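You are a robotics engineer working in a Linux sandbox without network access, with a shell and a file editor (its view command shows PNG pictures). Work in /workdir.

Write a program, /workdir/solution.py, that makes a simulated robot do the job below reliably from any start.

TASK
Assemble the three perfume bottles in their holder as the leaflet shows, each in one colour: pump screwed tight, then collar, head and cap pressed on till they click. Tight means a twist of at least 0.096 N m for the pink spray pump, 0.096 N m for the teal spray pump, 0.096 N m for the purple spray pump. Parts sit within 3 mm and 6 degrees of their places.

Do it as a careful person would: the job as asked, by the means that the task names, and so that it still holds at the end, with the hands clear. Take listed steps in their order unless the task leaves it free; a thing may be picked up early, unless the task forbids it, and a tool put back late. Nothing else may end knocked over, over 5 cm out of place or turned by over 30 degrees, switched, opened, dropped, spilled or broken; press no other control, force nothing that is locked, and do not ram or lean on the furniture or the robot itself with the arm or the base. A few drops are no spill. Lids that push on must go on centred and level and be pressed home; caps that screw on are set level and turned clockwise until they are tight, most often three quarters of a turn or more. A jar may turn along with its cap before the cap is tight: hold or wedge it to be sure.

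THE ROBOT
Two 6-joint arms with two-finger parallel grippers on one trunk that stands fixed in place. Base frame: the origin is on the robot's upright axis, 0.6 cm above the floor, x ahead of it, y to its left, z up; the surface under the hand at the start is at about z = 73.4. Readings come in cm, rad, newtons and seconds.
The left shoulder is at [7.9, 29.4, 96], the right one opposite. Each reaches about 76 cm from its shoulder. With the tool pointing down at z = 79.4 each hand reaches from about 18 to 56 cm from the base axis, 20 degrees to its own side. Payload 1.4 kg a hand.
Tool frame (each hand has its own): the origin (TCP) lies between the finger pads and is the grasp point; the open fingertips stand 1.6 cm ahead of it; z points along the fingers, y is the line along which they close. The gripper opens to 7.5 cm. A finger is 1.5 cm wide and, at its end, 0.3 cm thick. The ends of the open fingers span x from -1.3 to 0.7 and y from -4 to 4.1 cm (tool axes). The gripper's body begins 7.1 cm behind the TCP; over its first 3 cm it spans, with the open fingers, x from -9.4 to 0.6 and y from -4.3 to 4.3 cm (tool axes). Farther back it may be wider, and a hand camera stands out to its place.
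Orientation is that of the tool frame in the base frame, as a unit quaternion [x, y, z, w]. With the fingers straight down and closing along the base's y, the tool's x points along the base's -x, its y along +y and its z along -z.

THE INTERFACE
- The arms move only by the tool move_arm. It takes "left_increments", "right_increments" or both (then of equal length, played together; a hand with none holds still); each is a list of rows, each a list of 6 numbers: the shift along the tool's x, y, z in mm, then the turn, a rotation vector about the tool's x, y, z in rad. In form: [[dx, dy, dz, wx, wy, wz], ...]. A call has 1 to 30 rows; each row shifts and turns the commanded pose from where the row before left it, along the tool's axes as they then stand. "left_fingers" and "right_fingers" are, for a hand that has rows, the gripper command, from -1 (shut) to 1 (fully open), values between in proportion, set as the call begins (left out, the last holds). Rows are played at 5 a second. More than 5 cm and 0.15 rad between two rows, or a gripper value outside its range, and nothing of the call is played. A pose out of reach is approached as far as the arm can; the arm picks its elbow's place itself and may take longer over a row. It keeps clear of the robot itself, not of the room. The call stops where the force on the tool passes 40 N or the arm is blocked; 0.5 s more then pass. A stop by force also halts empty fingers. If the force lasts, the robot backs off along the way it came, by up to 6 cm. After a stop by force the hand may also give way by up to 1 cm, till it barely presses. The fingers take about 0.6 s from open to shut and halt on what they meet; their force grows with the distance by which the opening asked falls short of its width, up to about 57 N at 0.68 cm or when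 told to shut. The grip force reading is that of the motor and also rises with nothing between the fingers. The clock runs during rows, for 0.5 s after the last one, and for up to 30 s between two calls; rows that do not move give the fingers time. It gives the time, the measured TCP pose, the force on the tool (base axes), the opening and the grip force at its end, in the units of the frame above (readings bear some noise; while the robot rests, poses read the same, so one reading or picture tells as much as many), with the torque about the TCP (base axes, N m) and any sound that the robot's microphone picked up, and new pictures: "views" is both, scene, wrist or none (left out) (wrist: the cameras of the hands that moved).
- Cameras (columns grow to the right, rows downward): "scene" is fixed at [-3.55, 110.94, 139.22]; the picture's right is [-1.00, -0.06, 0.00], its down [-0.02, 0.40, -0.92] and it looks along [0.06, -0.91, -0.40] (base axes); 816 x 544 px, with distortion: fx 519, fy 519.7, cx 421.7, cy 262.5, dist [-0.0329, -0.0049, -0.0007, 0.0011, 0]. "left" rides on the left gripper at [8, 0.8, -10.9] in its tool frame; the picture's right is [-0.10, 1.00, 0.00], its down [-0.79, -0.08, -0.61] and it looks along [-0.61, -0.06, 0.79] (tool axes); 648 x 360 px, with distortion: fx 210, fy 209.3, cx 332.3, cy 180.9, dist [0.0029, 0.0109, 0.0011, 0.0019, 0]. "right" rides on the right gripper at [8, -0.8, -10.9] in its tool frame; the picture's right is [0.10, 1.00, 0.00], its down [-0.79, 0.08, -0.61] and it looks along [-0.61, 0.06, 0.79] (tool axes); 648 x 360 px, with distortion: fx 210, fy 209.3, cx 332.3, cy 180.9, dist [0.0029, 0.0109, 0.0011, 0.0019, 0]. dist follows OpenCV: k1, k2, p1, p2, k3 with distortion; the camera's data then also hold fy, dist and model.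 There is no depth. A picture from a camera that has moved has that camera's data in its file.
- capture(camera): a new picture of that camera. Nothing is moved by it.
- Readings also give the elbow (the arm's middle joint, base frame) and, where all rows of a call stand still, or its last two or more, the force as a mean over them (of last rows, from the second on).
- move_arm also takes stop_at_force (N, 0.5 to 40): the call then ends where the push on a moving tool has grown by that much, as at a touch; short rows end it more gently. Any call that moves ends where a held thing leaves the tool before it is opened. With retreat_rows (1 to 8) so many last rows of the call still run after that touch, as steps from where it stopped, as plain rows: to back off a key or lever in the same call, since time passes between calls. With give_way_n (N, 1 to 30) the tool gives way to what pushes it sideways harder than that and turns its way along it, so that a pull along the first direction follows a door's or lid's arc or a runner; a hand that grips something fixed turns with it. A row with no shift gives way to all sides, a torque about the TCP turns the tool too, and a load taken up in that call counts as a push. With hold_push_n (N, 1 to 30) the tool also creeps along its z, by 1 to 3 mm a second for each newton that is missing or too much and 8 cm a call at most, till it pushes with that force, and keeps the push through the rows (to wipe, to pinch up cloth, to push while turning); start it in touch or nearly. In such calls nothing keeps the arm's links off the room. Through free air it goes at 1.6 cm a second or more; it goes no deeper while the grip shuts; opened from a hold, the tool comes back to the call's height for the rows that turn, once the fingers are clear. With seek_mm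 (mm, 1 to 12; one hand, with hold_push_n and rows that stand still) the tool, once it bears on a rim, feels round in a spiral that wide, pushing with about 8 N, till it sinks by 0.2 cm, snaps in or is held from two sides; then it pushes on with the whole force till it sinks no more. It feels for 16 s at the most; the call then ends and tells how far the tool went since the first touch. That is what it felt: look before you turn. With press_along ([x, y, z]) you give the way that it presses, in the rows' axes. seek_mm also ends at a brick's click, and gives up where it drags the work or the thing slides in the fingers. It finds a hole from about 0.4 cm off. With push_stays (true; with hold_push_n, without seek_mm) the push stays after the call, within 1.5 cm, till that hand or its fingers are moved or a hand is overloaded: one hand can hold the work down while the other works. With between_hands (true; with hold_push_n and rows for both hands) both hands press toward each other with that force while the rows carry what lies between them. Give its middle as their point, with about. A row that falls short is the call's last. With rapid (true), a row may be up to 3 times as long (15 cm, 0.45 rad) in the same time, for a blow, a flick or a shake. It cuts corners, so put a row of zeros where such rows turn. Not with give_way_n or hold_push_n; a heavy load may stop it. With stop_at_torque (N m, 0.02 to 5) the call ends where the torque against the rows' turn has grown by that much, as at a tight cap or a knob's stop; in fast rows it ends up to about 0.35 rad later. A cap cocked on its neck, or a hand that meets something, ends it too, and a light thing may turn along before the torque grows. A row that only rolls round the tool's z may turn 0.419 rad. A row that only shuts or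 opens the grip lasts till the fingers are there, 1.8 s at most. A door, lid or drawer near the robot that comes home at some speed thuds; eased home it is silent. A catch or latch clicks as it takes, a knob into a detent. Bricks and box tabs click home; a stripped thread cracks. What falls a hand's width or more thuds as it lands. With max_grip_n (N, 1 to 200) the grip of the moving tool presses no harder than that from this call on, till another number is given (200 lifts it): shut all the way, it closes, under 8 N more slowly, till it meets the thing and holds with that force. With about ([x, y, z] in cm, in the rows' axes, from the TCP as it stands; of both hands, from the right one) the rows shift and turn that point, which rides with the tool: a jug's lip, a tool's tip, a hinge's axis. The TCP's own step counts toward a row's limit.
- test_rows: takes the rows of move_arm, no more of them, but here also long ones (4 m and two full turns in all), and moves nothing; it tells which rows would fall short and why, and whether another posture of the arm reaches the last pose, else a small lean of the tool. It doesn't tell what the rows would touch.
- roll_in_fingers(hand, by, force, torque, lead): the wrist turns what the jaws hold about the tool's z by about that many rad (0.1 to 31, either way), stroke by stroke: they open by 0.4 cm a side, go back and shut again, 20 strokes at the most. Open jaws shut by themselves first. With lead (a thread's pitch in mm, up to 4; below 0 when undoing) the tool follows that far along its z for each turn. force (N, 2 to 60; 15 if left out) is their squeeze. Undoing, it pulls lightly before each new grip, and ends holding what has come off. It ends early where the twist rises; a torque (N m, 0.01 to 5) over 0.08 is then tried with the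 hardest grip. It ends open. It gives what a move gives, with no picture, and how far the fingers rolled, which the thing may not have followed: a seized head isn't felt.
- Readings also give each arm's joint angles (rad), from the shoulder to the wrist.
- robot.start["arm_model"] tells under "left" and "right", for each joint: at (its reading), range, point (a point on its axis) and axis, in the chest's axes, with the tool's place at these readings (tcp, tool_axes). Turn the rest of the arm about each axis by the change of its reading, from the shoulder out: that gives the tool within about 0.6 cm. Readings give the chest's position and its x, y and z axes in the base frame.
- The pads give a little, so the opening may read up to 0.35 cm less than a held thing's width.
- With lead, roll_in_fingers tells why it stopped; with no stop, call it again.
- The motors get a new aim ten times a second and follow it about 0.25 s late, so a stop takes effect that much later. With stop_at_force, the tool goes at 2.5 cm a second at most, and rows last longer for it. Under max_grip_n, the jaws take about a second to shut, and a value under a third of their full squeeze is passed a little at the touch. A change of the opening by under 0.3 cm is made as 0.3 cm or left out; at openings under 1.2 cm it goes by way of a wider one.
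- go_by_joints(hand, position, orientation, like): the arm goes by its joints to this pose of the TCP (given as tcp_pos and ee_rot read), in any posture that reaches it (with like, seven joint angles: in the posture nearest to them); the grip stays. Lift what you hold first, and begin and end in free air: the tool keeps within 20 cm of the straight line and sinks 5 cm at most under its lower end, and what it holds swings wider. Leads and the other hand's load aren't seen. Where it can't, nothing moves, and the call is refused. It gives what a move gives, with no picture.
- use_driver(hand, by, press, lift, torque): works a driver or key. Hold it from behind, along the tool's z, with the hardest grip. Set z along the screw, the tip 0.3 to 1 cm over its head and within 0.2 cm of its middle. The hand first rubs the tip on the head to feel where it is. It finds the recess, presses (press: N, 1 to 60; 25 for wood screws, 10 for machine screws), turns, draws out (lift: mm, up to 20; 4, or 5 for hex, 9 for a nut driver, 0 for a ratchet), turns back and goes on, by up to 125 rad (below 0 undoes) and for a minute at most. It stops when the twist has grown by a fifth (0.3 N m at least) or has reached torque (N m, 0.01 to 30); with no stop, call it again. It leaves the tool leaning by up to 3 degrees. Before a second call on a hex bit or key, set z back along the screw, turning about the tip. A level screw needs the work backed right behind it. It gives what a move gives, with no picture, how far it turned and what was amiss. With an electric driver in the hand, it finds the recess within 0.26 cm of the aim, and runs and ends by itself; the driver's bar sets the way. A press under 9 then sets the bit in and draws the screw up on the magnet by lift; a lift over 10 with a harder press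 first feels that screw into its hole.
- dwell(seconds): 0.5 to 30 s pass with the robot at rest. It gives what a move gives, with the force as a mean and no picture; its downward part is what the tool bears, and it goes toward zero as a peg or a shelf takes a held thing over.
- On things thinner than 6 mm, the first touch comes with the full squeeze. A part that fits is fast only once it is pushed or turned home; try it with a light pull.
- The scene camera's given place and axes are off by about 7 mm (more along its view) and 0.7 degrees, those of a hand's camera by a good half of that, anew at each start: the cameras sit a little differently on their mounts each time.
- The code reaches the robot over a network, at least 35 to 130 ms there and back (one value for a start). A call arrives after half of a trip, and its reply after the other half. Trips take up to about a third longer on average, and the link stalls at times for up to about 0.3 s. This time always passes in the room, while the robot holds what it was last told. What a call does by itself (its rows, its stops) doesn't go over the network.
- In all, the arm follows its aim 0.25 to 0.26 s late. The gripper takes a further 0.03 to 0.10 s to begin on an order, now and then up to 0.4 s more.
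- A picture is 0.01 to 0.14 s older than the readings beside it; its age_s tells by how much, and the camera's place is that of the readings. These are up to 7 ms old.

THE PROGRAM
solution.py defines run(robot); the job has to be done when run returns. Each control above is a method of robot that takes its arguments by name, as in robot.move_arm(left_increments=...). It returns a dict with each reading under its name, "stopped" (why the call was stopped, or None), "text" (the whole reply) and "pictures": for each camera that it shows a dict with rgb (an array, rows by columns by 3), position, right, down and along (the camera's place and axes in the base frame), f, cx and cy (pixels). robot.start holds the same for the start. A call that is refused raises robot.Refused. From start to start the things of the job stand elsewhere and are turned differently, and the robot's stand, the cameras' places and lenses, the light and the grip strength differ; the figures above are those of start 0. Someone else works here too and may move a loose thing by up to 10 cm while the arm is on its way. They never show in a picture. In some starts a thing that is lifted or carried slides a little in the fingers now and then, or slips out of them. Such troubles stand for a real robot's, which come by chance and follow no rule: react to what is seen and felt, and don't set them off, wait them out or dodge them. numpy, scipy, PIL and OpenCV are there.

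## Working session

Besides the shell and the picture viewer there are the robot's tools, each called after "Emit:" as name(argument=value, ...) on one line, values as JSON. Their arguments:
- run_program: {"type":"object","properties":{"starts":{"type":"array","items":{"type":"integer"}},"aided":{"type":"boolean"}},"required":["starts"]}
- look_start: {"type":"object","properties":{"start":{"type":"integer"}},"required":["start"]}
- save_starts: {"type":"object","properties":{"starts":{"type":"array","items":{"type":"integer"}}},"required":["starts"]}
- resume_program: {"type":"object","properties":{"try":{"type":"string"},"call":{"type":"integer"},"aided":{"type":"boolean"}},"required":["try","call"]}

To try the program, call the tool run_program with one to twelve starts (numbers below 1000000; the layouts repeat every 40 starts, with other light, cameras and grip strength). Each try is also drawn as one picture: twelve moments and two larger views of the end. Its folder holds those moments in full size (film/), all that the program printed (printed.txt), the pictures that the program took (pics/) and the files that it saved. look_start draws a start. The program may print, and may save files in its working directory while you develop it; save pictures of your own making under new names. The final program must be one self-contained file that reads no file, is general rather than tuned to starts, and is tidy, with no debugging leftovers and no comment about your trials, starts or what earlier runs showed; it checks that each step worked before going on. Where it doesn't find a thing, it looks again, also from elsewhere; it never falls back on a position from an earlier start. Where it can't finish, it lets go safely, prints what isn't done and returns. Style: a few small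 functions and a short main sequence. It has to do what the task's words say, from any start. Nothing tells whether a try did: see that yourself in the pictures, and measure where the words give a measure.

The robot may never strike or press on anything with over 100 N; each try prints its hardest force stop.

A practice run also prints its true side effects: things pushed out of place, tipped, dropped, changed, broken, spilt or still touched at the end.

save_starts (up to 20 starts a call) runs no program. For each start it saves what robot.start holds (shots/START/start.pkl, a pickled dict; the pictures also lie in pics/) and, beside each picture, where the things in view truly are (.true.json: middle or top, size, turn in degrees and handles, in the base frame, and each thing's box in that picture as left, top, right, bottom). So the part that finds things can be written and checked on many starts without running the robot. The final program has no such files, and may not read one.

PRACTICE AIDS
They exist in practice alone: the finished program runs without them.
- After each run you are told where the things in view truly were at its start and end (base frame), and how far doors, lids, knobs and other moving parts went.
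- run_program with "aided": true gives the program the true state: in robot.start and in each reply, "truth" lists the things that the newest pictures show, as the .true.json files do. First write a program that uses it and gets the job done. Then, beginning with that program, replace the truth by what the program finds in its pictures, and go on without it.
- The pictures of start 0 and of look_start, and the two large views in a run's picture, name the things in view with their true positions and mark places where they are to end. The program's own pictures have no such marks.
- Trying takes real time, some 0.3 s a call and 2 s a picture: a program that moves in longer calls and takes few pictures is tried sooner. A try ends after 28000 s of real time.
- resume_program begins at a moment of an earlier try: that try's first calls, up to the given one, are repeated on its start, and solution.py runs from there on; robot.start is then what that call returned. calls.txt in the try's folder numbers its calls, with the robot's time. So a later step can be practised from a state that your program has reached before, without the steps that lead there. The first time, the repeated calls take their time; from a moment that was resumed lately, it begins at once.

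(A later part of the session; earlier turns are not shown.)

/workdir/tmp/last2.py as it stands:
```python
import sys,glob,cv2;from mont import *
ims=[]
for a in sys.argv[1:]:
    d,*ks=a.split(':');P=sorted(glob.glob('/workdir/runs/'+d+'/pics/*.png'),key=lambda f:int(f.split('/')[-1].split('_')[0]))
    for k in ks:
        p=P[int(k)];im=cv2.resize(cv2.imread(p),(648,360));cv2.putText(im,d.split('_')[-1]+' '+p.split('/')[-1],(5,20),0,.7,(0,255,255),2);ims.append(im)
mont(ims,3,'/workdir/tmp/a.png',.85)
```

Emit:
run_program(starts=[731363,498331,771043,202919,262364,118290,467149,899174,93351,223471])

```text
start 731363: the program ran to its end; ended at 2011 s after 1620 calls; force stops 0; side effects: none; picture: runs/038_start731363/film.png
truly, at the start (base frame, cm): pink perfume bottle middle [63.9, 15.3, 76.6], turned -60.0 degrees; teal perfume bottle middle [57.6, -20.7, 76.6], turned 34.0 degrees; purple perfume bottle middle [39.9, -1.4, 76.6], turned 48.0 degrees; pink spray pump middle [49.3, -36.7, 74.6], turned -124.0 degrees; pink bottle collar middle [25.4, -26.4, 74.4], turned 28.0 degrees; pink spray head middle [31.4, -9.0, 74.2], turned 100.0 degrees; pink bottle cap middle [66.6, 5.6, 75.3], turned -37.0 degrees; teal spray pump middle [33.9, -32.9, 74.6], turned -125.0 degrees; teal bottle collar middle [38.3, -21.7, 74.4], turned 125.0 degrees; teal spray head middle [45.8, -2.4, 74.2], turned -151.0 degrees; teal bottle cap middle [33.5, 1.1, 75.3], turned 86.0 degrees; purple spray pump middle [59.0, -12.5, 74.6], turned 85.0 degrees; purple bottle collar middle [59.0, -38.4, 74.4], turned -135.0 degrees; purple spray head middle [47.9, 16.6, 74.2], turned 16.0 degrees; purple bottle cap middle [49.7, 8.9, 75.3], turned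 -168.0 degrees; pink gift box lid flap middle [57.5, 32.1, 73.7], turned to 0.0 degrees (shut 90.0, open 0.0)
truly, at the end (base frame, cm): pink perfume bottle middle [52.0, -3.5, 77.2], turned -104.0 degrees; teal perfume bottle middle [50.0, -11.8, 77.2], turned 76.0 degrees; purple perfume bottle middle [48.0, -20.0, 77.2], turned 76.0 degrees; pink bottle collar middle [52.0, -3.5, 80.2], turned 129.0 degrees; pink bottle cap middle [52.0, -3.5, 81.4], turned -46.0 degrees; teal spray pump middle [50.0, -11.8, 78.4], turned -161.0 degrees; teal bottle collar middle [50.0, -11.8, 80.2], turned 157.0 degrees; teal spray head middle [50.0, -11.8, 81.8], turned 156.0 degrees; teal bottle cap middle [50.0, -11.8, 81.4], turned 61.0 degrees; purple spray pump middle [48.0, -20.0, 78.4], turned 115.0 degrees; purple bottle collar middle [48.0, -20.0, 80.2], turned -72.0 degrees; purple spray head middle [48.0, -20.0, 81.8], turned -22.0 degrees; purple bottle cap middle [48.0, -20.0, 81.4], turned 159.0 degrees; pink gift box right lid wing middle [50.0, 42.3, 73.7], turned to 0.0 degrees (shut 90.0, open 0.0); pink gift box right back ear middle [51.1, 51.7, 73.7], turned to 0.0 degrees (shut 90.0, open 0.0); pink gift box lid flap middle [57.5, 32.1, 73.7], turned to 0.0 degrees (shut 90.0, open 0.0)
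truly, parts that move: pink gift box lid flap turns from 90 (shut) to 0 (open) degrees: 0 at the start, 0 to 0 on the way, 0 at the end; pink gift box right lid wing turns from 90 (shut) to 0 (open) degrees: 0 at the start, 0 to 0 on the way, 0 at the end; pink gift box right back ear turns from 90 (shut) to 0 (open) degrees: 0 at the start, 0 to 0 on the way, 0 at the end; pink gift box lid turns from 90 (shut) to 0 (open) degrees: -0 at the start, -0 to -0 on the way, -0 at the end
Trying again, since the right arm was stopped: stopped in row 2 (right hand): the held thing left the tool; the commanded pose is now the measured one.
Trying again, since the right jaws shut to 3.1 cm on something 2.8 cm wide.
All three bottles are assembled.

start 498331: the program ran to its end; ended at 2411 s after 2022 calls; force stops 1, the hardest at 40 N; side effects: none; picture: runs/038_start498331/film.png
truly, at the start (base frame, cm): pink perfume bottle middle [28.6, 21.1, 76.1], turned 72.0 degrees; teal perfume bottle middle [30.6, 37.0, 76.1], turned 141.0 degrees; purple perfume bottle middle [47.0, 21.0, 76.1], turned -87.0 degrees; pink spray pump middle [31.7, 4.3, 74.1], turned -164.0 degrees; pink bottle collar middle [29.6, -11.0, 73.9], turned -124.0 degrees; pink bottle cap middle [40.6, 42.7, 74.8], turned -35.0 degrees; teal spray pump middle [25.1, 12.3, 74.1], turned -125.0 degrees; teal bottle collar middle [47.7, 11.2, 73.9], turned -4.0 degrees; teal spray head middle [42.2, 18.6, 73.7], turned -88.0 degrees; teal bottle cap middle [24.8, 32.1, 74.8], turned 57.0 degrees; purple spray pump middle [17.6, 10.3, 74.1], turned -71.0 degrees; purple bottle collar middle [23.0, -10.3, 73.9], turned -153.0 degrees; purple spray head middle [33.5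, 11.2, 73.7], turned 54.0 degrees; purple bottle cap middle [16.6, 46.6, 74.8], turned -28.0 degrees; pink gift box lid flap middle [25.9, 56.8, 73.2], turned to 0.0 degrees (shut 90.0, open 0.0); perfume bottles leaflet middle [60.6, 24.0, 86.3], turned -79.0 degrees
truly, at the end (base frame, cm): pink perfume bottle middle [36.0, 22.1, 76.7], turned -79.0 degrees; teal perfume bottle middle [37.6, 13.8, 76.7], turned 102.0 degrees; purple perfume bottle middle [39.4, 5.5, 76.7], turned -79.0 degrees; pink bottle cap middle [36.0, 22.1, 80.9], turned -63.0 degrees; teal bottle cap middle [37.6, 13.8, 80.9], turned 81.0 degrees; purple bottle cap middle [39.4, 5.5, 80.9], turned -63.0 degrees; pink gift box lid flap middle [25.9, 56.8, 73.2], turned to 0.0 degrees (shut 90.0, open 0.0); pink blusher middle [44.4, -52.1, 73.4], turned -79.0 degrees; pink gift box lid middle [24.2, 65.0, 73.2], turned to -0.0 degrees (shut 90.0, open 0.0); pink gift box right lid wing middle [14.7, 62.8, 73.2], turned to 0.0 degrees (shut 90.0, open 0.0); pink gift box left lid wing middle [33.8, 66.7, 73.2], turned to 0.0 degrees (shut 90.0, open 0.0); brown bronzer middle [52.2, -50.5, 73.4], turned -79.0 degrees; pink gift box back wall middle [22.4, 73.8, 73.2], turned to -0.0 degrees (shut 90.0, open 0.0); perfume bottles leaflet middle [60.6, 24.0, 86.3], turned -79.0 degrees; pink gift box right back ear middle [11.7, 71.8, 73.2], turned to 0.0 degrees (shut 90.0, open 0.0); pink gift box left back ear middle [33.1, 76.1, 73.2], turned to 0.0 degrees (shut 90.0, open 0.0)
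truly, parts that move: pink gift box lid flap turns from 90 (shut) to 0 (open) degrees: 0 at the start, 0 to 0 on the way, 0 at the end; pink gift box lid turns from 90 (shut) to 0 (open) degrees: -0 at the start, -0 to -0 on the way, -0 at the end; pink gift box right lid wing turns from 90 (shut) to 0 (open) degrees: 0 at the start, 0 to 0 on the way, 0 at the end; pink gift box left lid wing turns from 90 (shut) to 0 (open) degrees: 0 at the start, 0 to 0 on the way, 0 at the end; pink gift box back wall turns from 90 (shut) to 0 (open) degrees: -0 at the start, -0 to -0 on the way, -0 at the end; pink gift box right back ear turns from 90 (shut) to 0 (open) degrees: 0 at the start, 0 to 0 on the way, 0 at the end; pink gift box left back ear turns from 90 (shut) to 0 (open) degrees: 0 at the start, 0 to 0 on the way, 0 at the end
Trying again, since the teal bottle isn't where it was.
Trying again, since the left arm was stopped: stopped in row 2 (left hand): the force on the tool passed its limit at 40 N (the readings are from after the stop); the commanded pose is now the measured one.
Trying again, since the pink head doesn't go on as it is held.
Trying again, since the pink head doesn't go on as it is held.
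All three bottles are assembled.

start 771043: the program ran to its end; ended at 1796 s after 1462 calls; force stops 0; side effects: none; picture: runs/038_start771043/film.png
truly, at the start (base frame, cm): pink perfume bottle middle [63.9, 15.3, 78.0], turned -60.0 degrees; teal perfume bottle middle [57.6, -20.7, 78.0], turned 34.0 degrees; purple perfume bottle middle [39.9, -1.4, 78.0], turned 48.0 degrees; pink spray pump middle [49.3, -36.7, 76.0], turned -124.0 degrees; pink bottle collar middle [25.4, -26.4, 75.8], turned 28.0 degrees; pink spray head middle [31.4, -9.0, 75.6], turned 100.0 degrees; pink bottle cap middle [66.6, 5.6, 76.7], turned -37.0 degrees; teal spray pump middle [33.9, -32.9, 76.0], turned -125.0 degrees; teal bottle collar middle [38.3, -21.7, 75.8], turned 125.0 degrees; teal spray head middle [45.8, -2.4, 75.6], turned -151.0 degrees; teal bottle cap middle [33.5, 1.1, 76.7], turned 86.0 degrees; purple spray pump middle [59.0, -12.5, 76.0], turned 85.0 degrees; purple bottle collar middle [59.0, -38.4, 75.8], turned -135.0 degrees; purple spray head middle [47.9, 16.6, 75.6], turned 16.0 degrees; purple bottle cap middle [49.7, 8.9, 76.7], turned -168.0 degrees; pink gift box right lid wing middle [50.0, 42.3, 75.1], turned to 0.0 degrees (shut 90.0, open 0.0)
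truly, at the end (base frame, cm): pink perfume bottle middle [52.0, -3.5, 78.6], turned -105.0 degrees; teal perfume bottle middle [49.9, -11.8, 78.6], turned 75.0 degrees; purple perfume bottle middle [47.9, -20.0, 78.6], turned 76.0 degrees; pink bottle collar middle [52.0, -3.5, 81.6], turned 122.0 degrees; pink bottle cap middle [52.0, -3.5, 82.9], turned -40.0 degrees; teal spray pump middle [49.9, -11.8, 79.8], turned -160.0 degrees; teal bottle collar middle [49.9, -11.8, 81.6], turned 164.0 degrees; teal spray head middle [49.9, -11.8, 83.2], turned -121.0 degrees; teal bottle cap middle [49.9, -11.8, 82.9], turned 63.0 degrees; purple spray pump middle [47.9, -20.0, 79.8], turned 144.0 degrees; purple bottle collar middle [47.9, -20.0, 81.6], turned -112.0 degrees; purple spray head middle [47.9, -20.0, 83.2], turned -16.0 degrees; purple bottle cap middle [47.9, -20.0, 82.9], turned 157.0 degrees; pink gift box right lid wing middle [50.0, 42.3, 75.1], turned to 0.0 degrees (shut 90.0, open 0.0); pink gift box right back ear middle [51.1, 51.7, 75.1], turned to 0.0 degrees (shut 90.0, open 0.0); pink gift box lid flap middle [57.5, 32.1, 75.1], turned to 0.0 degrees (shut 90.0, open 0.0)
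truly, parts that move: pink gift box right lid wing turns from 90 (shut) to 0 (open) degrees: 0 at the start, 0 to 0 on the way, 0 at the end; pink gift box right back ear turns from 90 (shut) to 0 (open) degrees: 0 at the start, 0 to 0 on the way, 0 at the end; pink gift box lid flap turns from 90 (shut) to 0 (open) degrees: 0 at the start, 0 to 0 on the way, 0 at the end; pink gift box left lid wing turns from 90 (shut) to 0 (open) degrees: 0 at the start, 0 to 0 on the way, 0 at the end; pink gift box right side turns from 90 (shut) to 0 (open) degrees: -0 at the start, -0 to -0 on the way, -0 at the end; pink gift box lid turns from 90 (shut) to 0 (open) degrees: -0 at the start, -0 to -0 on the way, -0 at the end; pink gift box back wall turns from 90 (shut) to 0 (open) degrees: -0 at the start, -0 to -0 on the way, -0 at the end
All three bottles are assembled.

start 202919: the program ran to its end; ended at 603 s after 320 calls; force stops 0; side effects: none; picture: runs/038_start202919/film.png
truly, at the start (base frame, cm): pink perfume bottle middle [42.7, -12.9, 77.4], turned 147.0 degrees; teal perfume bottle middle [43.7, 8.8, 77.4], turned -117.0 degrees; purple perfume bottle middle [33.8, 6.7, 77.4], turned -132.0 degrees; pink spray pump middle [63.5, -40.6, 75.3], turned 79.0 degrees; pink bottle collar middle [30.9, -37.9, 75.1], turned -129.0 degrees; pink spray head middle [32.3, -24.6, 74.9], turned -33.0 degrees; pink bottle cap middle [35.1, -0.5, 76.1], turned 114.0 degrees; teal spray pump middle [56.2, -5.2, 75.3], turned -20.0 degrees; teal bottle collar middle [43.2, -21.5, 75.1], turned -155.0 degrees; teal spray head middle [60.4, -14.3, 74.9], turned -107.0 degrees; teal bottle cap middle [57.8, 13.3, 76.1], turned -70.0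 degrees; purple spray pump middle [53.7, -35.7, 75.3], turned 2.0 degrees; purple bottle collar middle [32.9, -18.2, 75.1], turned -175.0 degrees; purple spray head middle [59.9, -7.7, 74.9], turned 178.0 degrees; purple bottle cap middle [67.2, 19.0, 76.1], turned 84.0 degrees; pink gift box right lid wing middle [38.4, 44.0, 74.4], turned to 0.0 degrees (shut 90.0, open 0.0)
truly, at the end (base frame, cm): pink perfume bottle middle [42.7, -12.9, 77.4], turned 147.0 degrees; teal perfume bottle middle [43.7, 8.8, 77.4], turned -117.0 degrees; purple perfume bottle middle [54.0, -19.1, 77.4], turned 88.0 degrees; pink spray pump middle [63.5, -40.6, 75.3], turned 79.0 degrees; pink bottle collar middle [30.9, -37.9, 75.1], turned -129.0 degrees; pink spray head middle [32.3, -24.6, 74.9], turned -33.0 degrees; pink bottle cap middle [35.1, -0.5, 76.1], turned 114.0 degrees; teal spray pump middle [56.2, -5.2, 75.3], turned -20.0 degrees; teal bottle collar middle [43.2, -21.5, 75.1], turned -155.0 degrees; teal bottle cap middle [57.8, 13.3, 76.1], turned -70.0 degrees; purple spray pump middle [57.7, -31.0, 75.2], turned -101.0 degrees; purple bottle collar middle [32.9, -18.2, 75.1], turned -175.0 degrees; purple spray head middle [34.4, -8.2, 74.9], turned -151.0 degrees; purple bottle cap middle [67.2, 19.0, 76.1], turned 84.0 degrees; pink gift box right lid wing middle [38.4, 44.0, 74.4], turned to 0.0 degrees (shut 90.0, open 0.0); pink gift box right back ear middle [37.6, 53.4, 74.4], turned to 0.0 degrees (shut 90.0, open 0.0)
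truly, parts that move: pink gift box right lid wing turns from 90 (shut) to 0 (open) degrees: 0 at the start, 0 to 0 on the way, 0 at the end; pink gift box right back ear turns from 90 (shut) to 0 (open) degrees: 0 at the start, 0 to 0 on the way, 0 at the end; pink gift box lid flap turns from 90 (shut) to 0 (open) degrees: 0 at the start, 0 to 0 on the way, 0 at the end; pink gift box lid turns from 90 (shut) to 0 (open) degrees: -0 at the start, -0 to -0 on the way, -0 at the end; pink gift box left lid wing turns from 90 (shut) to 0 (open) degrees: 0 at the start, 0 to 0 on the way, 0 at the end; pink gift box right side turns from 90 (shut) to 0 (open) degrees: -0 at the start, -0 to -0 on the way, -0 at the end; pink gift box back wall turns from 90 (shut) to 0 (open) degrees: -0 at the start, -0 to -0 on the way, -0 at the end
Trying again, since no hand can get at the part.
Trying again, since no hand can get at the part.
Trying again, since no hand can get at the part.
Trying again, since no hand can get at the part.
Trying again, since no hand can get at the part.
Trying again, since no hand can get at the part.
Trying again, since no hand can get at the part.
Trying again, since no hand can get at the part.
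Trying again, since no hand can get at the part.
Trying again, since no hand can get at the part.
Trying again, since no hand can get at the part.
Trying again, since no hand can get at the part.
Trying again, since no hand can get at the part.
Trying again, since no hand can get at the part.
Trying again, since no hand can get at the part.
Trying again, since no hand can get at the part.
Trying again, since no hand can get at the part.
Trying again, since no hand can get at the part.
Trying again, since no hand can get at the part.
Trying again, since no hand can get at the part.
Trying again, since no hand can get at the part.
Trying again, since no hand can get at the part.
Trying again, since no hand can get at the part.
Trying again, since no hand can get at the part.
Trying again, since no hand can get at the part.
Trying again, since no hand can get at the part.
Trying again, since no hand can get at the part.
Trying again, since the purple pump isn't where it was.
Trying again, since no hand can get at the part.
Trying again, since no hand can get at the part.
Trying again, since no hand can get at the part.
Trying again, since no hand can get at the part.
Trying again, since no hand can get at the part.
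Trying again, since no hand can get at the part.
Trying again, since no hand can get at the part.
Trying again, since no hand can get at the part.
Trying again, since no hand can get at the part.
Trying again, since no hand can get at the part.
Not done: pink bottle, teal bottle, pink pump, teal pump, purple pump, pink collar, teal collar, purple collar, pink head, teal head, purple head, pink cap, teal cap, purple cap

start 262364: the program ran to its end; ended at 2063 s after 1630 calls; force stops 0; side effects: none; picture: runs/038_start262364/film.png
truly, at the start (base frame, cm): pink perfume bottle middle [33.3, 14.4, 76.5], turned 4.0 degrees; teal perfume bottle middle [67.1, 19.6, 76.5], turned 63.0 degrees; purple perfume bottle middle [47.5, 13.2, 76.5], turned -122.0 degrees; pink spray pump middle [41.3, 1.8, 74.4], turned 44.0 degrees; pink bottle collar middle [57.1, -33.3, 74.2], turned -114.0 degrees; pink spray head middle [30.7, -23.6, 74.0], turned -26.0 degrees; pink bottle cap middle [57.7, 15.8, 75.2], turned -165.0 degrees; teal spray pump middle [33.8, -6.4, 74.4], turned 174.0 degrees; teal bottle collar middle [41.7, -34.1, 74.2], turned -29.0 degrees; teal spray head middle [55.1, 11.2, 74.0], turned 28.0 degrees; teal bottle cap middle [45.0, -15.9, 75.2], turned -126.0 degrees; purple spray pump middle [37.3, -26.9, 74.4], turned 114.0 degrees; purple bottle collar middle [52.1, -21.2, 74.2], turned -85.0 degrees; purple bottle cap middle [30.2, 23.7, 75.2], turned 93.0 degrees; pink gift box lid flap middle [46.2, 37.8, 73.5], turned to 0.0 degrees (shut 90.0, open 0.0); pink gift box right lid wing middle [36.2, 45.6, 73.5], turned to 0.0 degrees (shut 90.0, open 0.0)
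truly, at the end (base frame, cm): pink perfume bottle middle [50.4, 2.0, 77.1], turned 92.0 degrees; teal perfume bottle middle [50.6, -6.5, 77.1], turned 92.0 degrees; purple perfume bottle middle [50.9, -15.0, 77.1], turned -89.0 degrees; pink bottle collar middle [50.4, 2.0, 80.0], turned -65.0 degrees; pink bottle cap middle [50.4, 2.0, 81.3], turned -174.0 degrees; teal spray pump middle [50.6, -6.5, 78.3], turned -161.0 degrees; teal bottle collar middle [50.6, -6.5, 80.0], turned 8.0 degrees; teal spray head middle [50.7, -6.5, 81.7], turned 9.0 degrees; teal bottle cap middle [50.6, -6.5, 81.3], turned -102.0 degrees; purple spray pump middle [50.9, -15.0, 78.3], turned -148.0 degrees; purple bottle collar middle [50.9, -15.0, 80.0], turned -159.0 degrees; purple spray head middle [50.9, -15.0, 81.7], turned 132.0 degrees; purple bottle cap middle [50.9, -15.0, 81.3], turned 45.0 degrees; pink gift box right lid wing middle [36.2, 45.6, 73.5], turned to 0.0 degrees (shut 90.0, open 0.0); pink gift box right back ear middle [34.7, 54.9, 73.5], turned to 0.0 degrees (shut 90.0, open 0.0); pink gift box lid middle [45.9, 46.2, 73.5], turned to -0.0 degrees (shut 90.0, open 0.0)
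truly, parts that move: pink gift box lid flap turns from 90 (shut) to 0 (open) degrees: 0 at the start, 0 to 0 on the way, 0 at the end; pink gift box right lid wing turns from 90 (shut) to 0 (open) degrees: 0 at the start, 0 to 0 on the way, 0 at the end; pink gift box right back ear turns from 90 (shut) to 0 (open) degrees: 0 at the start, 0 to 0 on the way, 0 at the end; pink gift box lid turns from 90 (shut) to 0 (open) degrees: -0 at the start, -0 to -0 on the way, -0 at the end
All three bottles are assembled.

start 118290: the program ran to its end; ended at 1888 s after 1512 calls; force stops 0; side effects: none; picture: runs/038_start118290/film.png
truly, at the start (base frame, cm): pink perfume bottle middle [27.3, -11.4, 76.1], turned 107.0 degrees; teal perfume bottle middle [51.2, 12.6, 76.1], turned -176.0 degrees; purple perfume bottle middle [37.3, -0.8, 76.1], turned 40.0 degrees; pink spray pump middle [56.3, -3.2, 74.1], turned -95.0 degrees; pink bottle collar middle [53.1, -12.8, 73.8], turned 175.0 degrees; pink spray head middle [32.0, 15.4, 73.6], turned -113.0 degrees; pink bottle cap middle [36.4, -11.6, 74.8], turned -50.0 degrees; teal spray pump middle [36.1, -20.4, 74.1], turned -71.0 degrees; teal bottle collar middle [56.5, -18.3, 73.8], turned -89.0 degrees; teal spray head middle [48.9, 5.0, 73.6], turned 48.0 degrees; teal bottle cap middle [31.3, 24.6, 74.8], turned -145.0 degrees; purple spray pump middle [28.5, -31.4, 74.1], turned -37.0 degrees; purple bottle collar middle [36.4, -34.2, 73.8], turned -109.0 degrees; purple spray head middle [38.5, 13.0, 73.6], turned 27.0 degrees; purple bottle cap middle [29.0, 10.8, 74.8], turned -88.0 degrees; pink gift box lid flap middle [38.0, 37.1, 73.1], turned to 0.0 degrees (shut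 90.0, open 0.0)
truly, at the end (base frame, cm): pink perfume bottle middle [44.2, 1.6, 76.7], turned 94.0 degrees; teal perfume bottle middle [44.9, -6.9, 76.7], turned -86.0 degrees; purple perfume bottle middle [45.7, -15.3, 76.7], turned -85.0 degrees; pink bottle cap middle [44.2, 1.6, 80.9], turned -42.0 degrees; teal bottle collar middle [44.9, -6.9, 79.7], turned -74.0 degrees; teal bottle cap middle [44.9, -6.9, 80.9], turned -167.0 degrees; purple spray pump middle [45.7, -15.3, 77.9], turned -147.0 degrees; purple bottle collar middle [45.7, -15.3, 79.7], turned -78.0 degrees; purple spray head middle [45.7, -15.3, 81.3], turned -8.0 degrees; purple bottle cap middle [45.7, -15.3, 80.9], turned -131.0 degrees; pink gift box right lid wing middle [27.6, 44.3, 73.1], turned to 0.0 degrees (shut 90.0, open 0.0); pink gift box lid middle [37.3, 45.5, 73.1], turned to -0.0 degrees (shut 90.0, open 0.0); pink gift box right back ear middle [25.6, 53.6, 73.1], turned to 0.0 degrees (shut 90.0, open 0.0); pink gift box lid flap middle [38.0, 37.1, 73.1], turned to 0.0 degrees (shut 90.0, open 0.0); pink gift box back wall middle [36.5, 54.4, 73.1], turned to -0.0 degrees (shut 90.0, open 0.0); pink gift box left lid wing middle [47.0, 46.0, 73.1], turned to 0.0 degrees (shut 90.0, open 0.0)
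truly, parts that move: pink gift box lid flap turns from 90 (shut) to 0 (open) degrees: 0 at the start, 0 to 0 on the way, 0 at the end; pink gift box right lid wing turns from 90 (shut) to 0 (open) degrees: 0 at the start, 0 to 0 on the way, 0 at the end; pink gift box lid turns from 90 (shut) to 0 (open) degrees: -0 at the start, -0 to -0 on the way, -0 at the end; pink gift box right back ear turns from 90 (shut) to 0 (open) degrees: 0 at the start, 0 to 0 on the way, 0 at the end; pink gift box back wall turns from 90 (shut) to 0 (open) degrees: -0 at the start, -0 to -0 on the way, -0 at the end; pink gift box left lid wing turns from 90 (shut) to 0 (open) degrees: 0 at the start, 0 to 0 on the way, 0 at the end
All three bottles are assembled.

start 467149: the program ran to its end; ended at 1745 s after 1398 calls; force stops 0; side effects: none; picture: runs/038_start467149/film.png
truly, at the start (base frame, cm): pink perfume bottle middle [37.2, 23.6, 76.6], turned -147.0 degrees; teal perfume bottle middle [35.6, 10.9, 76.6], turned 154.0 degrees; purple perfume bottle middle [28.0, 1.6, 76.6], turned -26.0 degrees; pink spray pump middle [26.2, 10.0, 74.6], turned -77.0 degrees; pink bottle collar middle [32.0, -5.9, 74.4], turned -90.0 degrees; pink spray head middle [45.2, 16.0, 74.2], turned 44.0 degrees; pink bottle cap middle [30.1, 20.3, 75.3], turned -65.0 degrees; teal spray pump middle [24.1, -14.3, 74.5], turned -180.0 degrees; teal bottle collar middle [52.2, -20.7, 74.4], turned 134.0 degrees; teal spray head middle [51.5, -4.4, 74.2], turned 172.0 degrees; teal bottle cap middle [50.3, 5.9, 75.3], turned -170.0 degrees; purple spray pump middle [43.2, -30.8, 74.6], turned -10.0 degrees; purple bottle collar middle [52.6, -13.1, 74.4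], turned -166.0 degrees; purple spray head middle [42.7, 19.9, 74.2], turned -71.0 degrees; purple bottle cap middle [34.7, 3.7, 75.3], turned 65.0 degrees; pink gift box lid flap middle [44.2, 41.5, 73.7], turned to 0.0 degrees (shut 90.0, open 0.0)
truly, at the end (base frame, cm): pink perfume bottle middle [42.5, 5.5, 77.2], turned -99.0 degrees; teal perfume bottle middle [41.4, -3.0, 77.2], turned 82.0 degrees; purple perfume bottle middle [40.3, -11.4, 77.2], turned -99.0 degrees; pink bottle collar middle [42.5, 5.5, 80.2], turned -65.0 degrees; pink bottle cap middle [42.5, 5.5, 81.4], turned -72.0 degrees; teal bottle collar middle [41.4, -3.0, 80.2], turned 180.0 degrees; teal bottle cap middle [41.4, -3.0, 81.4], turned 177.0 degrees; purple spray pump middle [40.3, -11.4, 78.4], turned 117.0 degrees; purple bottle collar middle [40.3, -11.4, 80.2], turned 179.0 degrees; purple spray head middle [40.3, -11.4, 81.8], turned -110.0 degrees; purple bottle cap middle [40.3, -11.4, 81.4], turned 13.0 degrees; pink gift box right lid wing middle [35.6, 50.8, 73.7], turned to 0.0 degrees (shut 90.0, open 0.0); pink gift box lid flap middle [44.2, 41.5, 73.7], turned to 0.0 degrees (shut 90.0, open 0.0); pink gift box lid middle [45.3, 49.8, 73.7], turned to -0.0 degrees (shut 90.0, open 0.0); pink gift box right back ear middle [35.7, 60.3, 73.7], turned to 0.0 degrees (shut 90.0, open 0.0); pink blusher middle [26.4, -67.5, 73.9], turned -97.0 degrees
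truly, parts that move: pink gift box lid flap turns from 90 (shut) to 0 (open) degrees: 0 at the start, 0 to 0 on the way, 0 at the end; pink gift box right lid wing turns from 90 (shut) to 0 (open) degrees: 0 at the start, 0 to 0 on the way, 0 at the end; pink gift box lid turns from 90 (shut) to 0 (open) degrees: -0 at the start, -0 to -0 on the way, -0 at the end; pink gift box right back ear turns from 90 (shut) to 0 (open) degrees: 0 at the start, 0 to 0 on the way, 0 at the end
All three bottles are assembled.

start 899174: the program ran to its end; ended at 2097 s after 1610 calls; force stops 0; side effects: none; picture: runs/038_start899174/film.png
truly, at the start (base frame, cm): pink perfume bottle middle [62.1, 13.6, 77.7], turned -159.0 degrees; teal perfume bottle middle [62.8, -11.1, 77.7], turned -62.0 degrees; purple perfume bottle middle [53.0, 8.1, 77.7], turned -180.0 degrees; pink spray pump middle [51.1, -23.2, 75.6], turned 85.0 degrees; pink bottle collar middle [29.5, -16.7, 75.4], turned -179.0 degrees; pink spray head middle [39.2, -6.3, 75.2], turned 51.0 degrees; pink bottle cap middle [39.0, -12.3, 76.4], turned 51.0 degrees; teal spray pump middle [55.2, -7.1, 75.6], turned -33.0 degrees; teal bottle collar middle [56.4, -23.2, 75.4], turned -170.0 degrees; teal spray head middle [47.8, -38.2, 75.2], turned -24.0 degrees; teal bottle cap middle [42.7, 5.6, 76.4], turned -25.0 degrees; purple spray pump middle [36.8, -19.4, 75.6], turned 6.0 degrees; purple bottle collar middle [53.8, -15.8, 75.4], turned -26.0 degrees; purple spray head middle [30.3, 10.3, 75.2], turned 0.0 degrees; purple bottle cap middle [63.8, 20.7, 76.4], turned -114.0 degrees; pink gift box right lid wing middle [45.6, 41.4, 74.7], turned to 0.0 degrees (shut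 90.0, open 0.0)
truly, at the end (base frame, cm): pink perfume bottle middle [49.3, -4.3, 78.3], turned -103.0 degrees; teal perfume bottle middle [47.7, -12.7, 78.3], turned -102.0 degrees; purple perfume bottle middle [46.0, -20.9, 78.3], turned -101.0 degrees; pink bottle collar middle [49.3, -4.3, 81.2], turned 168.0 degrees; pink bottle cap middle [49.3, -4.3, 82.5], turned 52.0 degrees; teal bottle collar middle [47.7, -12.7, 81.2], turned -162.0 degrees; teal bottle cap middle [47.7, -12.7, 82.5], turned -52.0 degrees; purple bottle collar middle [46.0, -20.9, 81.2], turned -28.0 degrees; purple bottle cap middle [46.0, -20.9, 82.5], turned -154.0 degrees; pink gift box right lid wing middle [45.6, 41.4, 74.7], turned to 0.0 degrees (shut 90.0, open 0.0); pink gift box right back ear middle [46.3, 50.8, 74.7], turned to 0.0 degrees (shut 90.0, open 0.0); pink gift box right side middle [48.1, 59.9, 74.7], turned to -0.0 degrees (shut 90.0, open 0.0); pink gift box lid middle [55.2, 39.7, 74.7], turned to -0.0 degrees (shut 90.0, open 0.0); pink gift box lid flap middle [53.5, 31.5, 74.7], turned to 0.0 degrees (shut 90.0, open 0.0); pink gift box back wall middle [56.9, 48.5, 74.7], turned to -0.0 degrees (shut 90.0, open 0.0); pink blusher middle [28.2, -76.1, 75.0], turned -101.0 degrees
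truly, parts that move: pink gift box right lid wing turns from 90 (shut) to 0 (open) degrees: 0 at the start, 0 to 0 on the way, 0 at the end; pink gift box lid flap turns from 90 (shut) to 0 (open) degrees: 0 at the start, 0 to 0 on the way, 0 at the end; pink gift box right back ear turns from 90 (shut) to 0 (open) degrees: 0 at the start, 0 to 0 on the way, 0 at the end; pink gift box left lid wing turns from 90 (shut) to 0 (open) degrees: 0 at the start, 0 to 0 on the way, 0 at the end; pink gift box right side turns from 90 (shut) to 0 (open) degrees: -0 at the start, -0 to -0 on the way, -0 at the end; pink gift box lid turns from 90 (shut) to 0 (open) degrees: -0 at the start, -0 to -0 on the way, -0 at the end; pink gift box back wall turns from 90 (shut) to 0 (open) degrees: -0 at the start, -0 to -0 on the way, -0 at the end
All three bottles are assembled.

start 93351: the program ran to its end; ended at 1754 s after 1438 calls; force stops 0; side effects: none; picture: runs/038_start93351/film.png
truly, at the start (base frame, cm): pink perfume bottle middle [40.1, 4.3, 76.9], turned 25.0 degrees; teal perfume bottle middle [33.7, -24.8, 76.9], turned -113.0 degrees; purple perfume bottle middle [52.4, -4.4, 76.9], turned 18.0 degrees; pink spray pump middle [50.6, -18.7, 74.8], turned 71.0 degrees; pink bottle collar middle [28.9, -38.6, 74.6], turned 64.0 degrees; pink spray head middle [39.7, -44.2, 74.4], turned 90.0 degrees; pink bottle cap middle [39.8, -2.6, 75.6], turned -137.0 degrees; teal spray pump middle [29.3, -45.4, 74.8], turned -79.0 degrees; teal bottle collar middle [24.3, -16.8, 74.6], turned 19.0 degrees; teal spray head middle [47.9, 4.9, 74.4], turned 127.0 degrees; teal bottle cap middle [28.2, -10.7, 75.6], turned 16.0 degrees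; purple spray pump middle [46.5, -44.5, 74.8], turned -136.0 degrees; purple bottle collar middle [55.3, -26.1, 74.6], turned 114.0 degrees; purple spray head middle [27.5, 1.7, 74.4], turned -168.0 degrees; purple bottle cap middle [35.8, -14.5, 75.6], turned 34.0 degrees; pink gift box lid flap middle [47.9, 27.0, 73.9], turned to 0.0 degrees (shut 90.0, open 0.0)
truly, at the end (base frame, cm): pink perfume bottle middle [45.6, -9.0, 77.5], turned -98.0 degrees; teal perfume bottle middle [44.3, -17.4, 77.5], turned -99.0 degrees; purple perfume bottle middle [43.1, -25.8, 77.5], turned 80.0 degrees; pink spray pump middle [45.6, -9.0, 78.7], turned 127.0 degrees; pink bottle collar middle [45.6, -9.0, 80.4], turned -163.0 degrees; pink bottle cap middle [45.6, -9.0, 81.7], turned -117.0 degrees; teal bottle collar middle [44.3, -17.4, 80.4], turned -32.0 degrees; teal bottle cap middle [44.3, -17.4, 81.7], turned -2.0 degrees; purple bottle collar middle [43.1, -25.8, 80.4], turned 119.0 degrees; purple bottle cap middle [43.1, -25.8, 81.7], turned -32.0 degrees; pink gift box right back ear middle [39.7, 45.9, 73.9], turned to 0.0 degrees (shut 90.0, open 0.0); pink gift box right lid wing middle [39.5, 36.5, 73.9], turned to 0.0 degrees (shut 90.0, open 0.0); pink gift box right side middle [41.0, 55.1, 73.9], turned to -0.0 degrees (shut 90.0, open 0.0); pink gift box lid middle [49.1, 35.3, 73.9], turned to -0.0 degrees (shut 90.0, open 0.0); pink gift box back wall middle [50.4, 44.1, 73.9], turned to -0.0 degrees (shut 90.0, open 0.0); pink gift box lid flap middle [47.9, 27.0, 73.9], turned to 0.0 degrees (shut 90.0, open 0.0)
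truly, parts that move: pink gift box lid flap turns from 90 (shut) to 0 (open) degrees: 0 at the start, 0 to 0 on the way, 0 at the end; pink gift box right lid wing turns from 90 (shut) to 0 (open) degrees: 0 at the start, 0 to 0 on the way, 0 at the end; pink gift box right back ear turns from 90 (shut) to 0 (open) degrees: 0 at the start, 0 to 0 on the way, 0 at the end; pink gift box right side turns from 90 (shut) to 0 (open) degrees: -0 at the start, -0 to -0 on the way, -0 at the end; pink gift box lid turns from 90 (shut) to 0 (open) degrees: -0 at the start, -0 to -0 on the way, -0 at the end; pink gift box back wall turns from 90 (shut) to 0 (open) degrees: -0 at the start, -0 to -0 on the way, -0 at the end
Trying again, since the teal bottle isn't where it was.
All three bottles are assembled.

start 223471: the program ran to its end; ended at 1792 s after 1474 calls; force stops 0; side effects: none; picture: runs/038_start223471/film.png
truly, at the start (base frame, cm): pink perfume bottle middle [40.1, 4.3, 78.0], turned 25.0 degrees; teal perfume bottle middle [33.7, -24.8, 78.0], turned -113.0 degrees; purple perfume bottle middle [52.4, -4.4, 78.0], turned 18.0 degrees; pink spray pump middle [50.6, -18.7, 75.9], turned 71.0 degrees; pink bottle collar middle [28.9, -38.6, 75.7], turned 64.0 degrees; pink spray head middle [39.7, -44.2, 75.5], turned 90.0 degrees; pink bottle cap middle [39.8, -2.6, 76.7], turned -137.0 degrees; teal spray pump middle [29.3, -45.4, 75.9], turned -79.0 degrees; teal bottle collar middle [24.3, -16.8, 75.7], turned 19.0 degrees; teal spray head middle [47.9, 4.9, 75.5], turned 127.0 degrees; teal bottle cap middle [28.2, -10.7, 76.7], turned 16.0 degrees; purple spray pump middle [46.5, -44.5, 75.9], turned -136.0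 degrees; purple bottle collar middle [55.3, -26.1, 75.7], turned 114.0 degrees; purple spray head middle [27.5, 1.7, 75.5], turned -168.0 degrees; purple bottle cap middle [35.8, -14.5, 76.7], turned 34.0 degrees; pink gift box lid flap middle [47.9, 27.0, 75.0], turned to 0.0 degrees (shut 90.0, open 0.0)
truly, at the end (base frame, cm): pink perfume bottle middle [45.6, -8.9, 78.6], turned -99.0 degrees; teal perfume bottle middle [44.3, -17.4, 78.6], turned -99.0 degrees; purple perfume bottle middle [43.0, -25.7, 78.6], turned 82.0 degrees; pink spray pump middle [45.6, -8.9, 79.8], turned 125.0 degrees; pink bottle collar middle [45.6, -8.9, 81.5], turned -161.0 degrees; pink bottle cap middle [45.6, -8.9, 82.8], turned -111.0 degrees; teal bottle collar middle [44.3, -17.4, 81.5], turned -26.0 degrees; teal bottle cap middle [44.3, -17.4, 82.8], turned -3.0 degrees; purple bottle collar middle [43.0, -25.7, 81.5], turned 119.0 degrees; purple bottle cap middle [43.0, -25.7, 82.8], turned -2.0 degrees; pink gift box right back ear middle [39.7, 45.9, 75.0], turned to 0.0 degrees (shut 90.0, open 0.0); pink gift box right lid wing middle [39.5, 36.5, 75.0], turned to 0.0 degrees (shut 90.0, open 0.0); pink gift box right side middle [41.0, 55.1, 75.0], turned to -0.0 degrees (shut 90.0, open 0.0); pink gift box lid middle [49.1, 35.3, 75.0], turned to -0.0 degrees (shut 90.0, open 0.0); pink gift box back wall middle [50.4, 44.1, 75.0], turned to -0.0 degrees (shut 90.0, open 0.0); pink gift box lid flap middle [47.9, 27.0, 75.0], turned to 0.0 degrees (shut 90.0, open 0.0)
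truly, parts that move: pink gift box lid flap turns from 90 (shut) to 0 (open) degrees: 0 at the start, 0 to 0 on the way, 0 at the end; pink gift box right lid wing turns from 90 (shut) to 0 (open) degrees: 0 at the start, 0 to 0 on the way, 0 at the end; pink gift box right back ear turns from 90 (shut) to 0 (open) degrees: 0 at the start, 0 to 0 on the way, 0 at the end; pink gift box right side turns from 90 (shut) to 0 (open) degrees: -0 at the start, -0 to -0 on the way, -0 at the end; pink gift box lid turns from 90 (shut) to 0 (open) degrees: -0 at the start, -0 to -0 on the way, -0 at the end; pink gift box left lid wing turns from 90 (shut) to 0 (open) degrees: 0 at the start, 0 to 0 on the way, 0 at the end; pink gift box back wall turns from 90 (shut) to 0 (open) degrees: -0 at the start, -0 to -0 on the way, -0 at the end
All three bottles are assembled.
```

```bash
cd /workdir/tmp; export OMP_NUM_THREADS=1; ls ../runs/038_start202919/pics | sort -n | head -50 | tr '\n' ' '; cat ../runs/038_start202919/pics/$(ls ../runs/038_start202919/pics | sort -n | grep json | sed -n 6p); echo; python3 last2.py 038_start202919:6:7:8:9:10:11:16:17:18:19:20:21; grep -h "ADVANCE.*pump" ../runs/033_start39/notes.txt | cut -c1-80
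```

```text
000_left.json 000_left.png 000_right.json 000_right.png 000_scene.json 000_scene.png 003_left.json 003_left.png 006_left.json 006_left.png 009_left.json 009_left.png 011_left.json 011_left.png 014_left.json 014_left.png 016_left.json 016_left.png 019_left.json 019_left.png 021_left.json 021_left.png 024_left.json 024_left.png 026_left.json 026_left.png 030_right.json 030_right.png 032_right.json 032_right.png 035_right.json 035_right.png 038_right.json 038_right.png 040_right.json 040_right.png 043_right.json 043_right.png 045_right.json 045_right.png 048_right.json 048_right.png 050_right.json 050_right.png 053_right.json 053_right.png 056_right.json 056_right.png 058_right.json 058_right.png {"position": [22.13, 38.61, 106.1], "right": [0.0971, 0.995, -0.0228], "down": [0.8983, -0.0777, 0.4324], "along": [0.4285, -0.0625, -0.9014], "f": 210.0, "cx": 332.3, "cy": 180.9, "fy": 209.3, "dist": [0.0029, 0.0109, 0.0011, 0.0019, 0], "model": "radial", "age_s": 0.018}
[277] ADVANCE pink pump [ 64.09 -39.13   1.13] up 0.03 cpu 45
[319] ADVANCE pink pump [30.15  5.87  0.95] up 0.00 cpu 54
[405] ADVANCE pink pump [49.37 -0.83  7.12] up 1.00 cpu 58
[518] ADVANCE teal pump [56.26 -7.11  1.06] up -0.04 cpu 62
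[599] ADVANCE teal pump [49.1  -9.08  7.15] up 1.00 cpu 65
[697] ADVANCE purple pump [ 55.35 -35.75   1.07] up -0.00 cpu 69
[746] ADVANCE purple pump [30.43  6.12  0.93] up 0.00 cpu 74
[843] ADVANCE purple pump [ 48.8  -17.59   7.13] up 1.00 cpu 77
```

View /workdir/tmp/a.png

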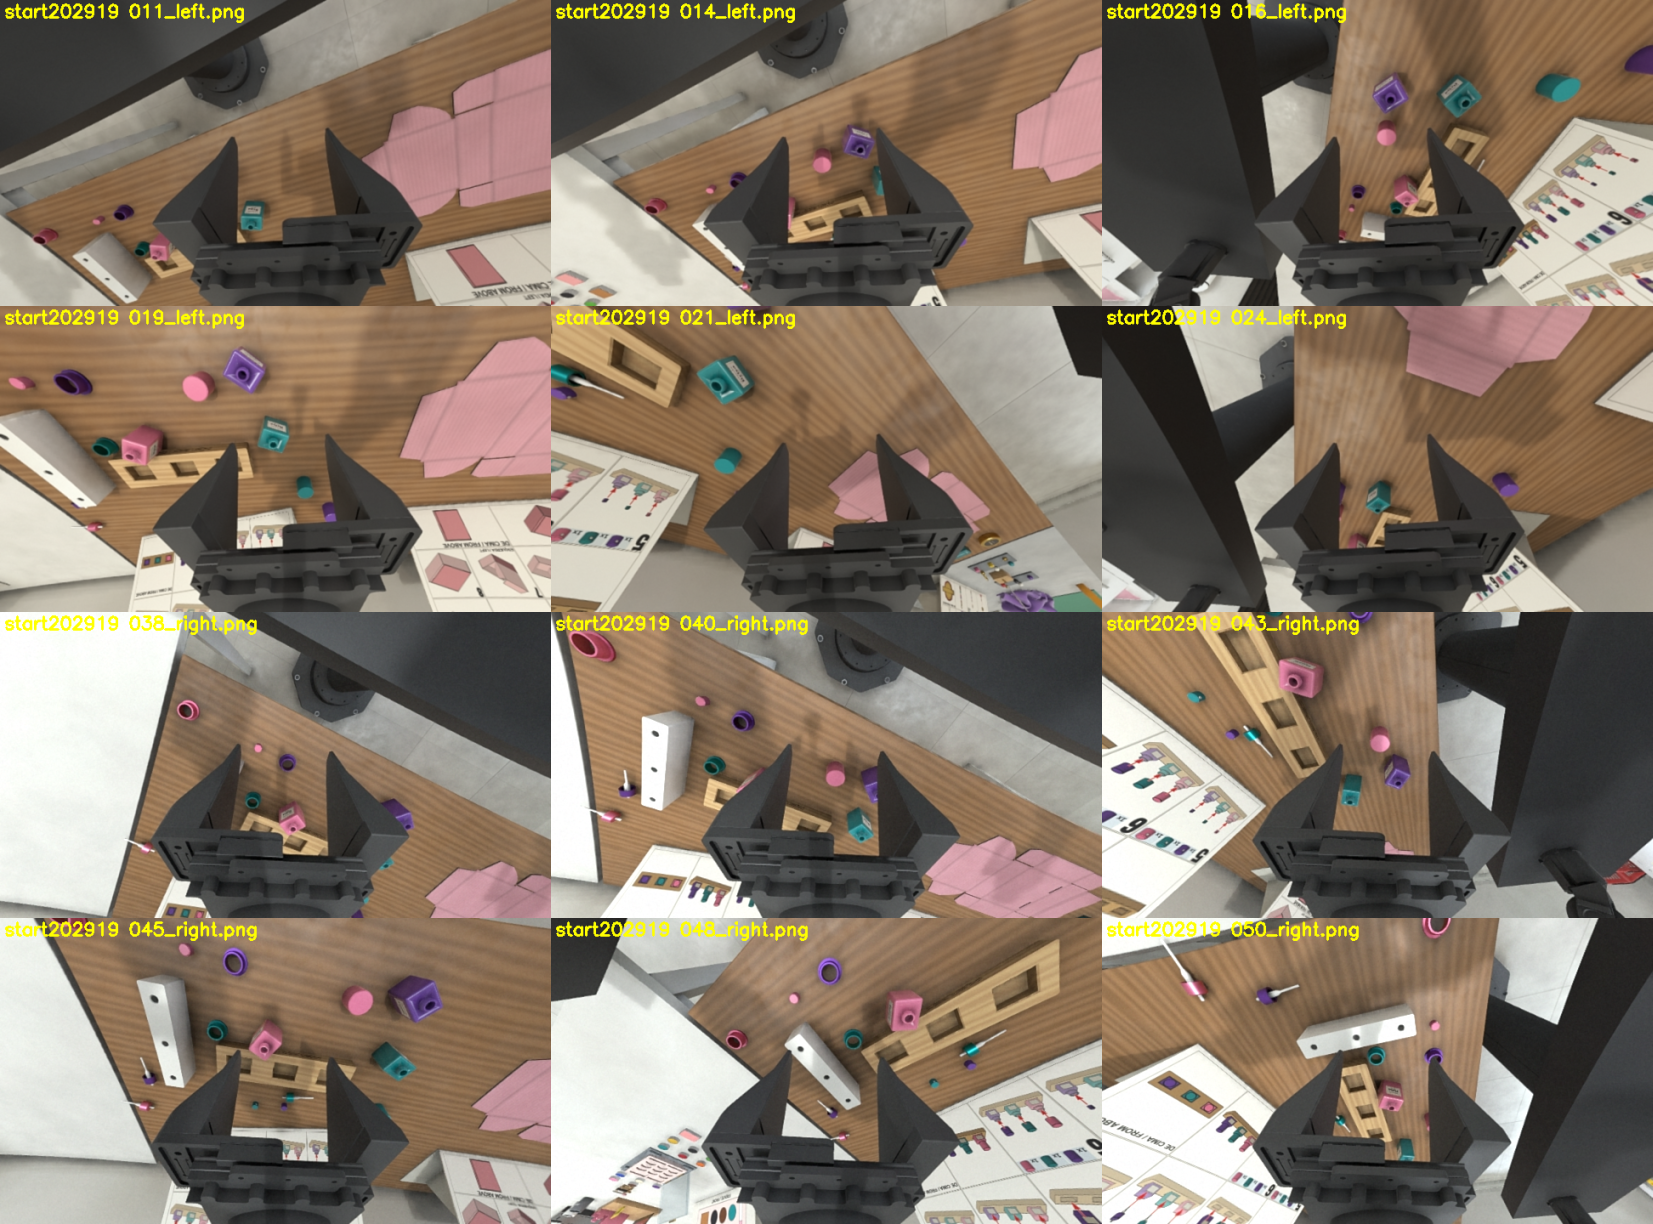

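Emit:
save_starts(starts=[202919,498331,731363,262364,771043,118290,467149,899174,93351,223471])

```text
shots/202919: start.pkl, pics/000_scene.true.json, pics/000_right.true.json, pics/000_left.true.json
shots/498331: start.pkl, pics/000_scene.true.json, pics/000_right.true.json, pics/000_left.true.json
shots/731363: start.pkl, pics/000_scene.true.json, pics/000_right.true.json, pics/000_left.true.json
shots/262364: start.pkl, pics/000_scene.true.json, pics/000_right.true.json, pics/000_left.true.json
shots/771043: start.pkl, pics/000_scene.true.json, pics/000_right.true.json, pics/000_left.true.json
shots/118290: start.pkl, pics/000_scene.true.json, pics/000_right.true.json, pics/000_left.true.json
shots/467149: start.pkl, pics/000_scene.true.json, pics/000_right.true.json, pics/000_left.true.json
shots/899174: start.pkl, pics/000_scene.true.json, pics/000_right.true.json, pics/000_left.true.json
shots/93351: start.pkl, pics/000_scene.true.json, pics/000_right.true.json, pics/000_left.true.json
shots/223471: start.pkl, pics/000_scene.true.json, pics/000_right.true.json, pics/000_left.true.json
```

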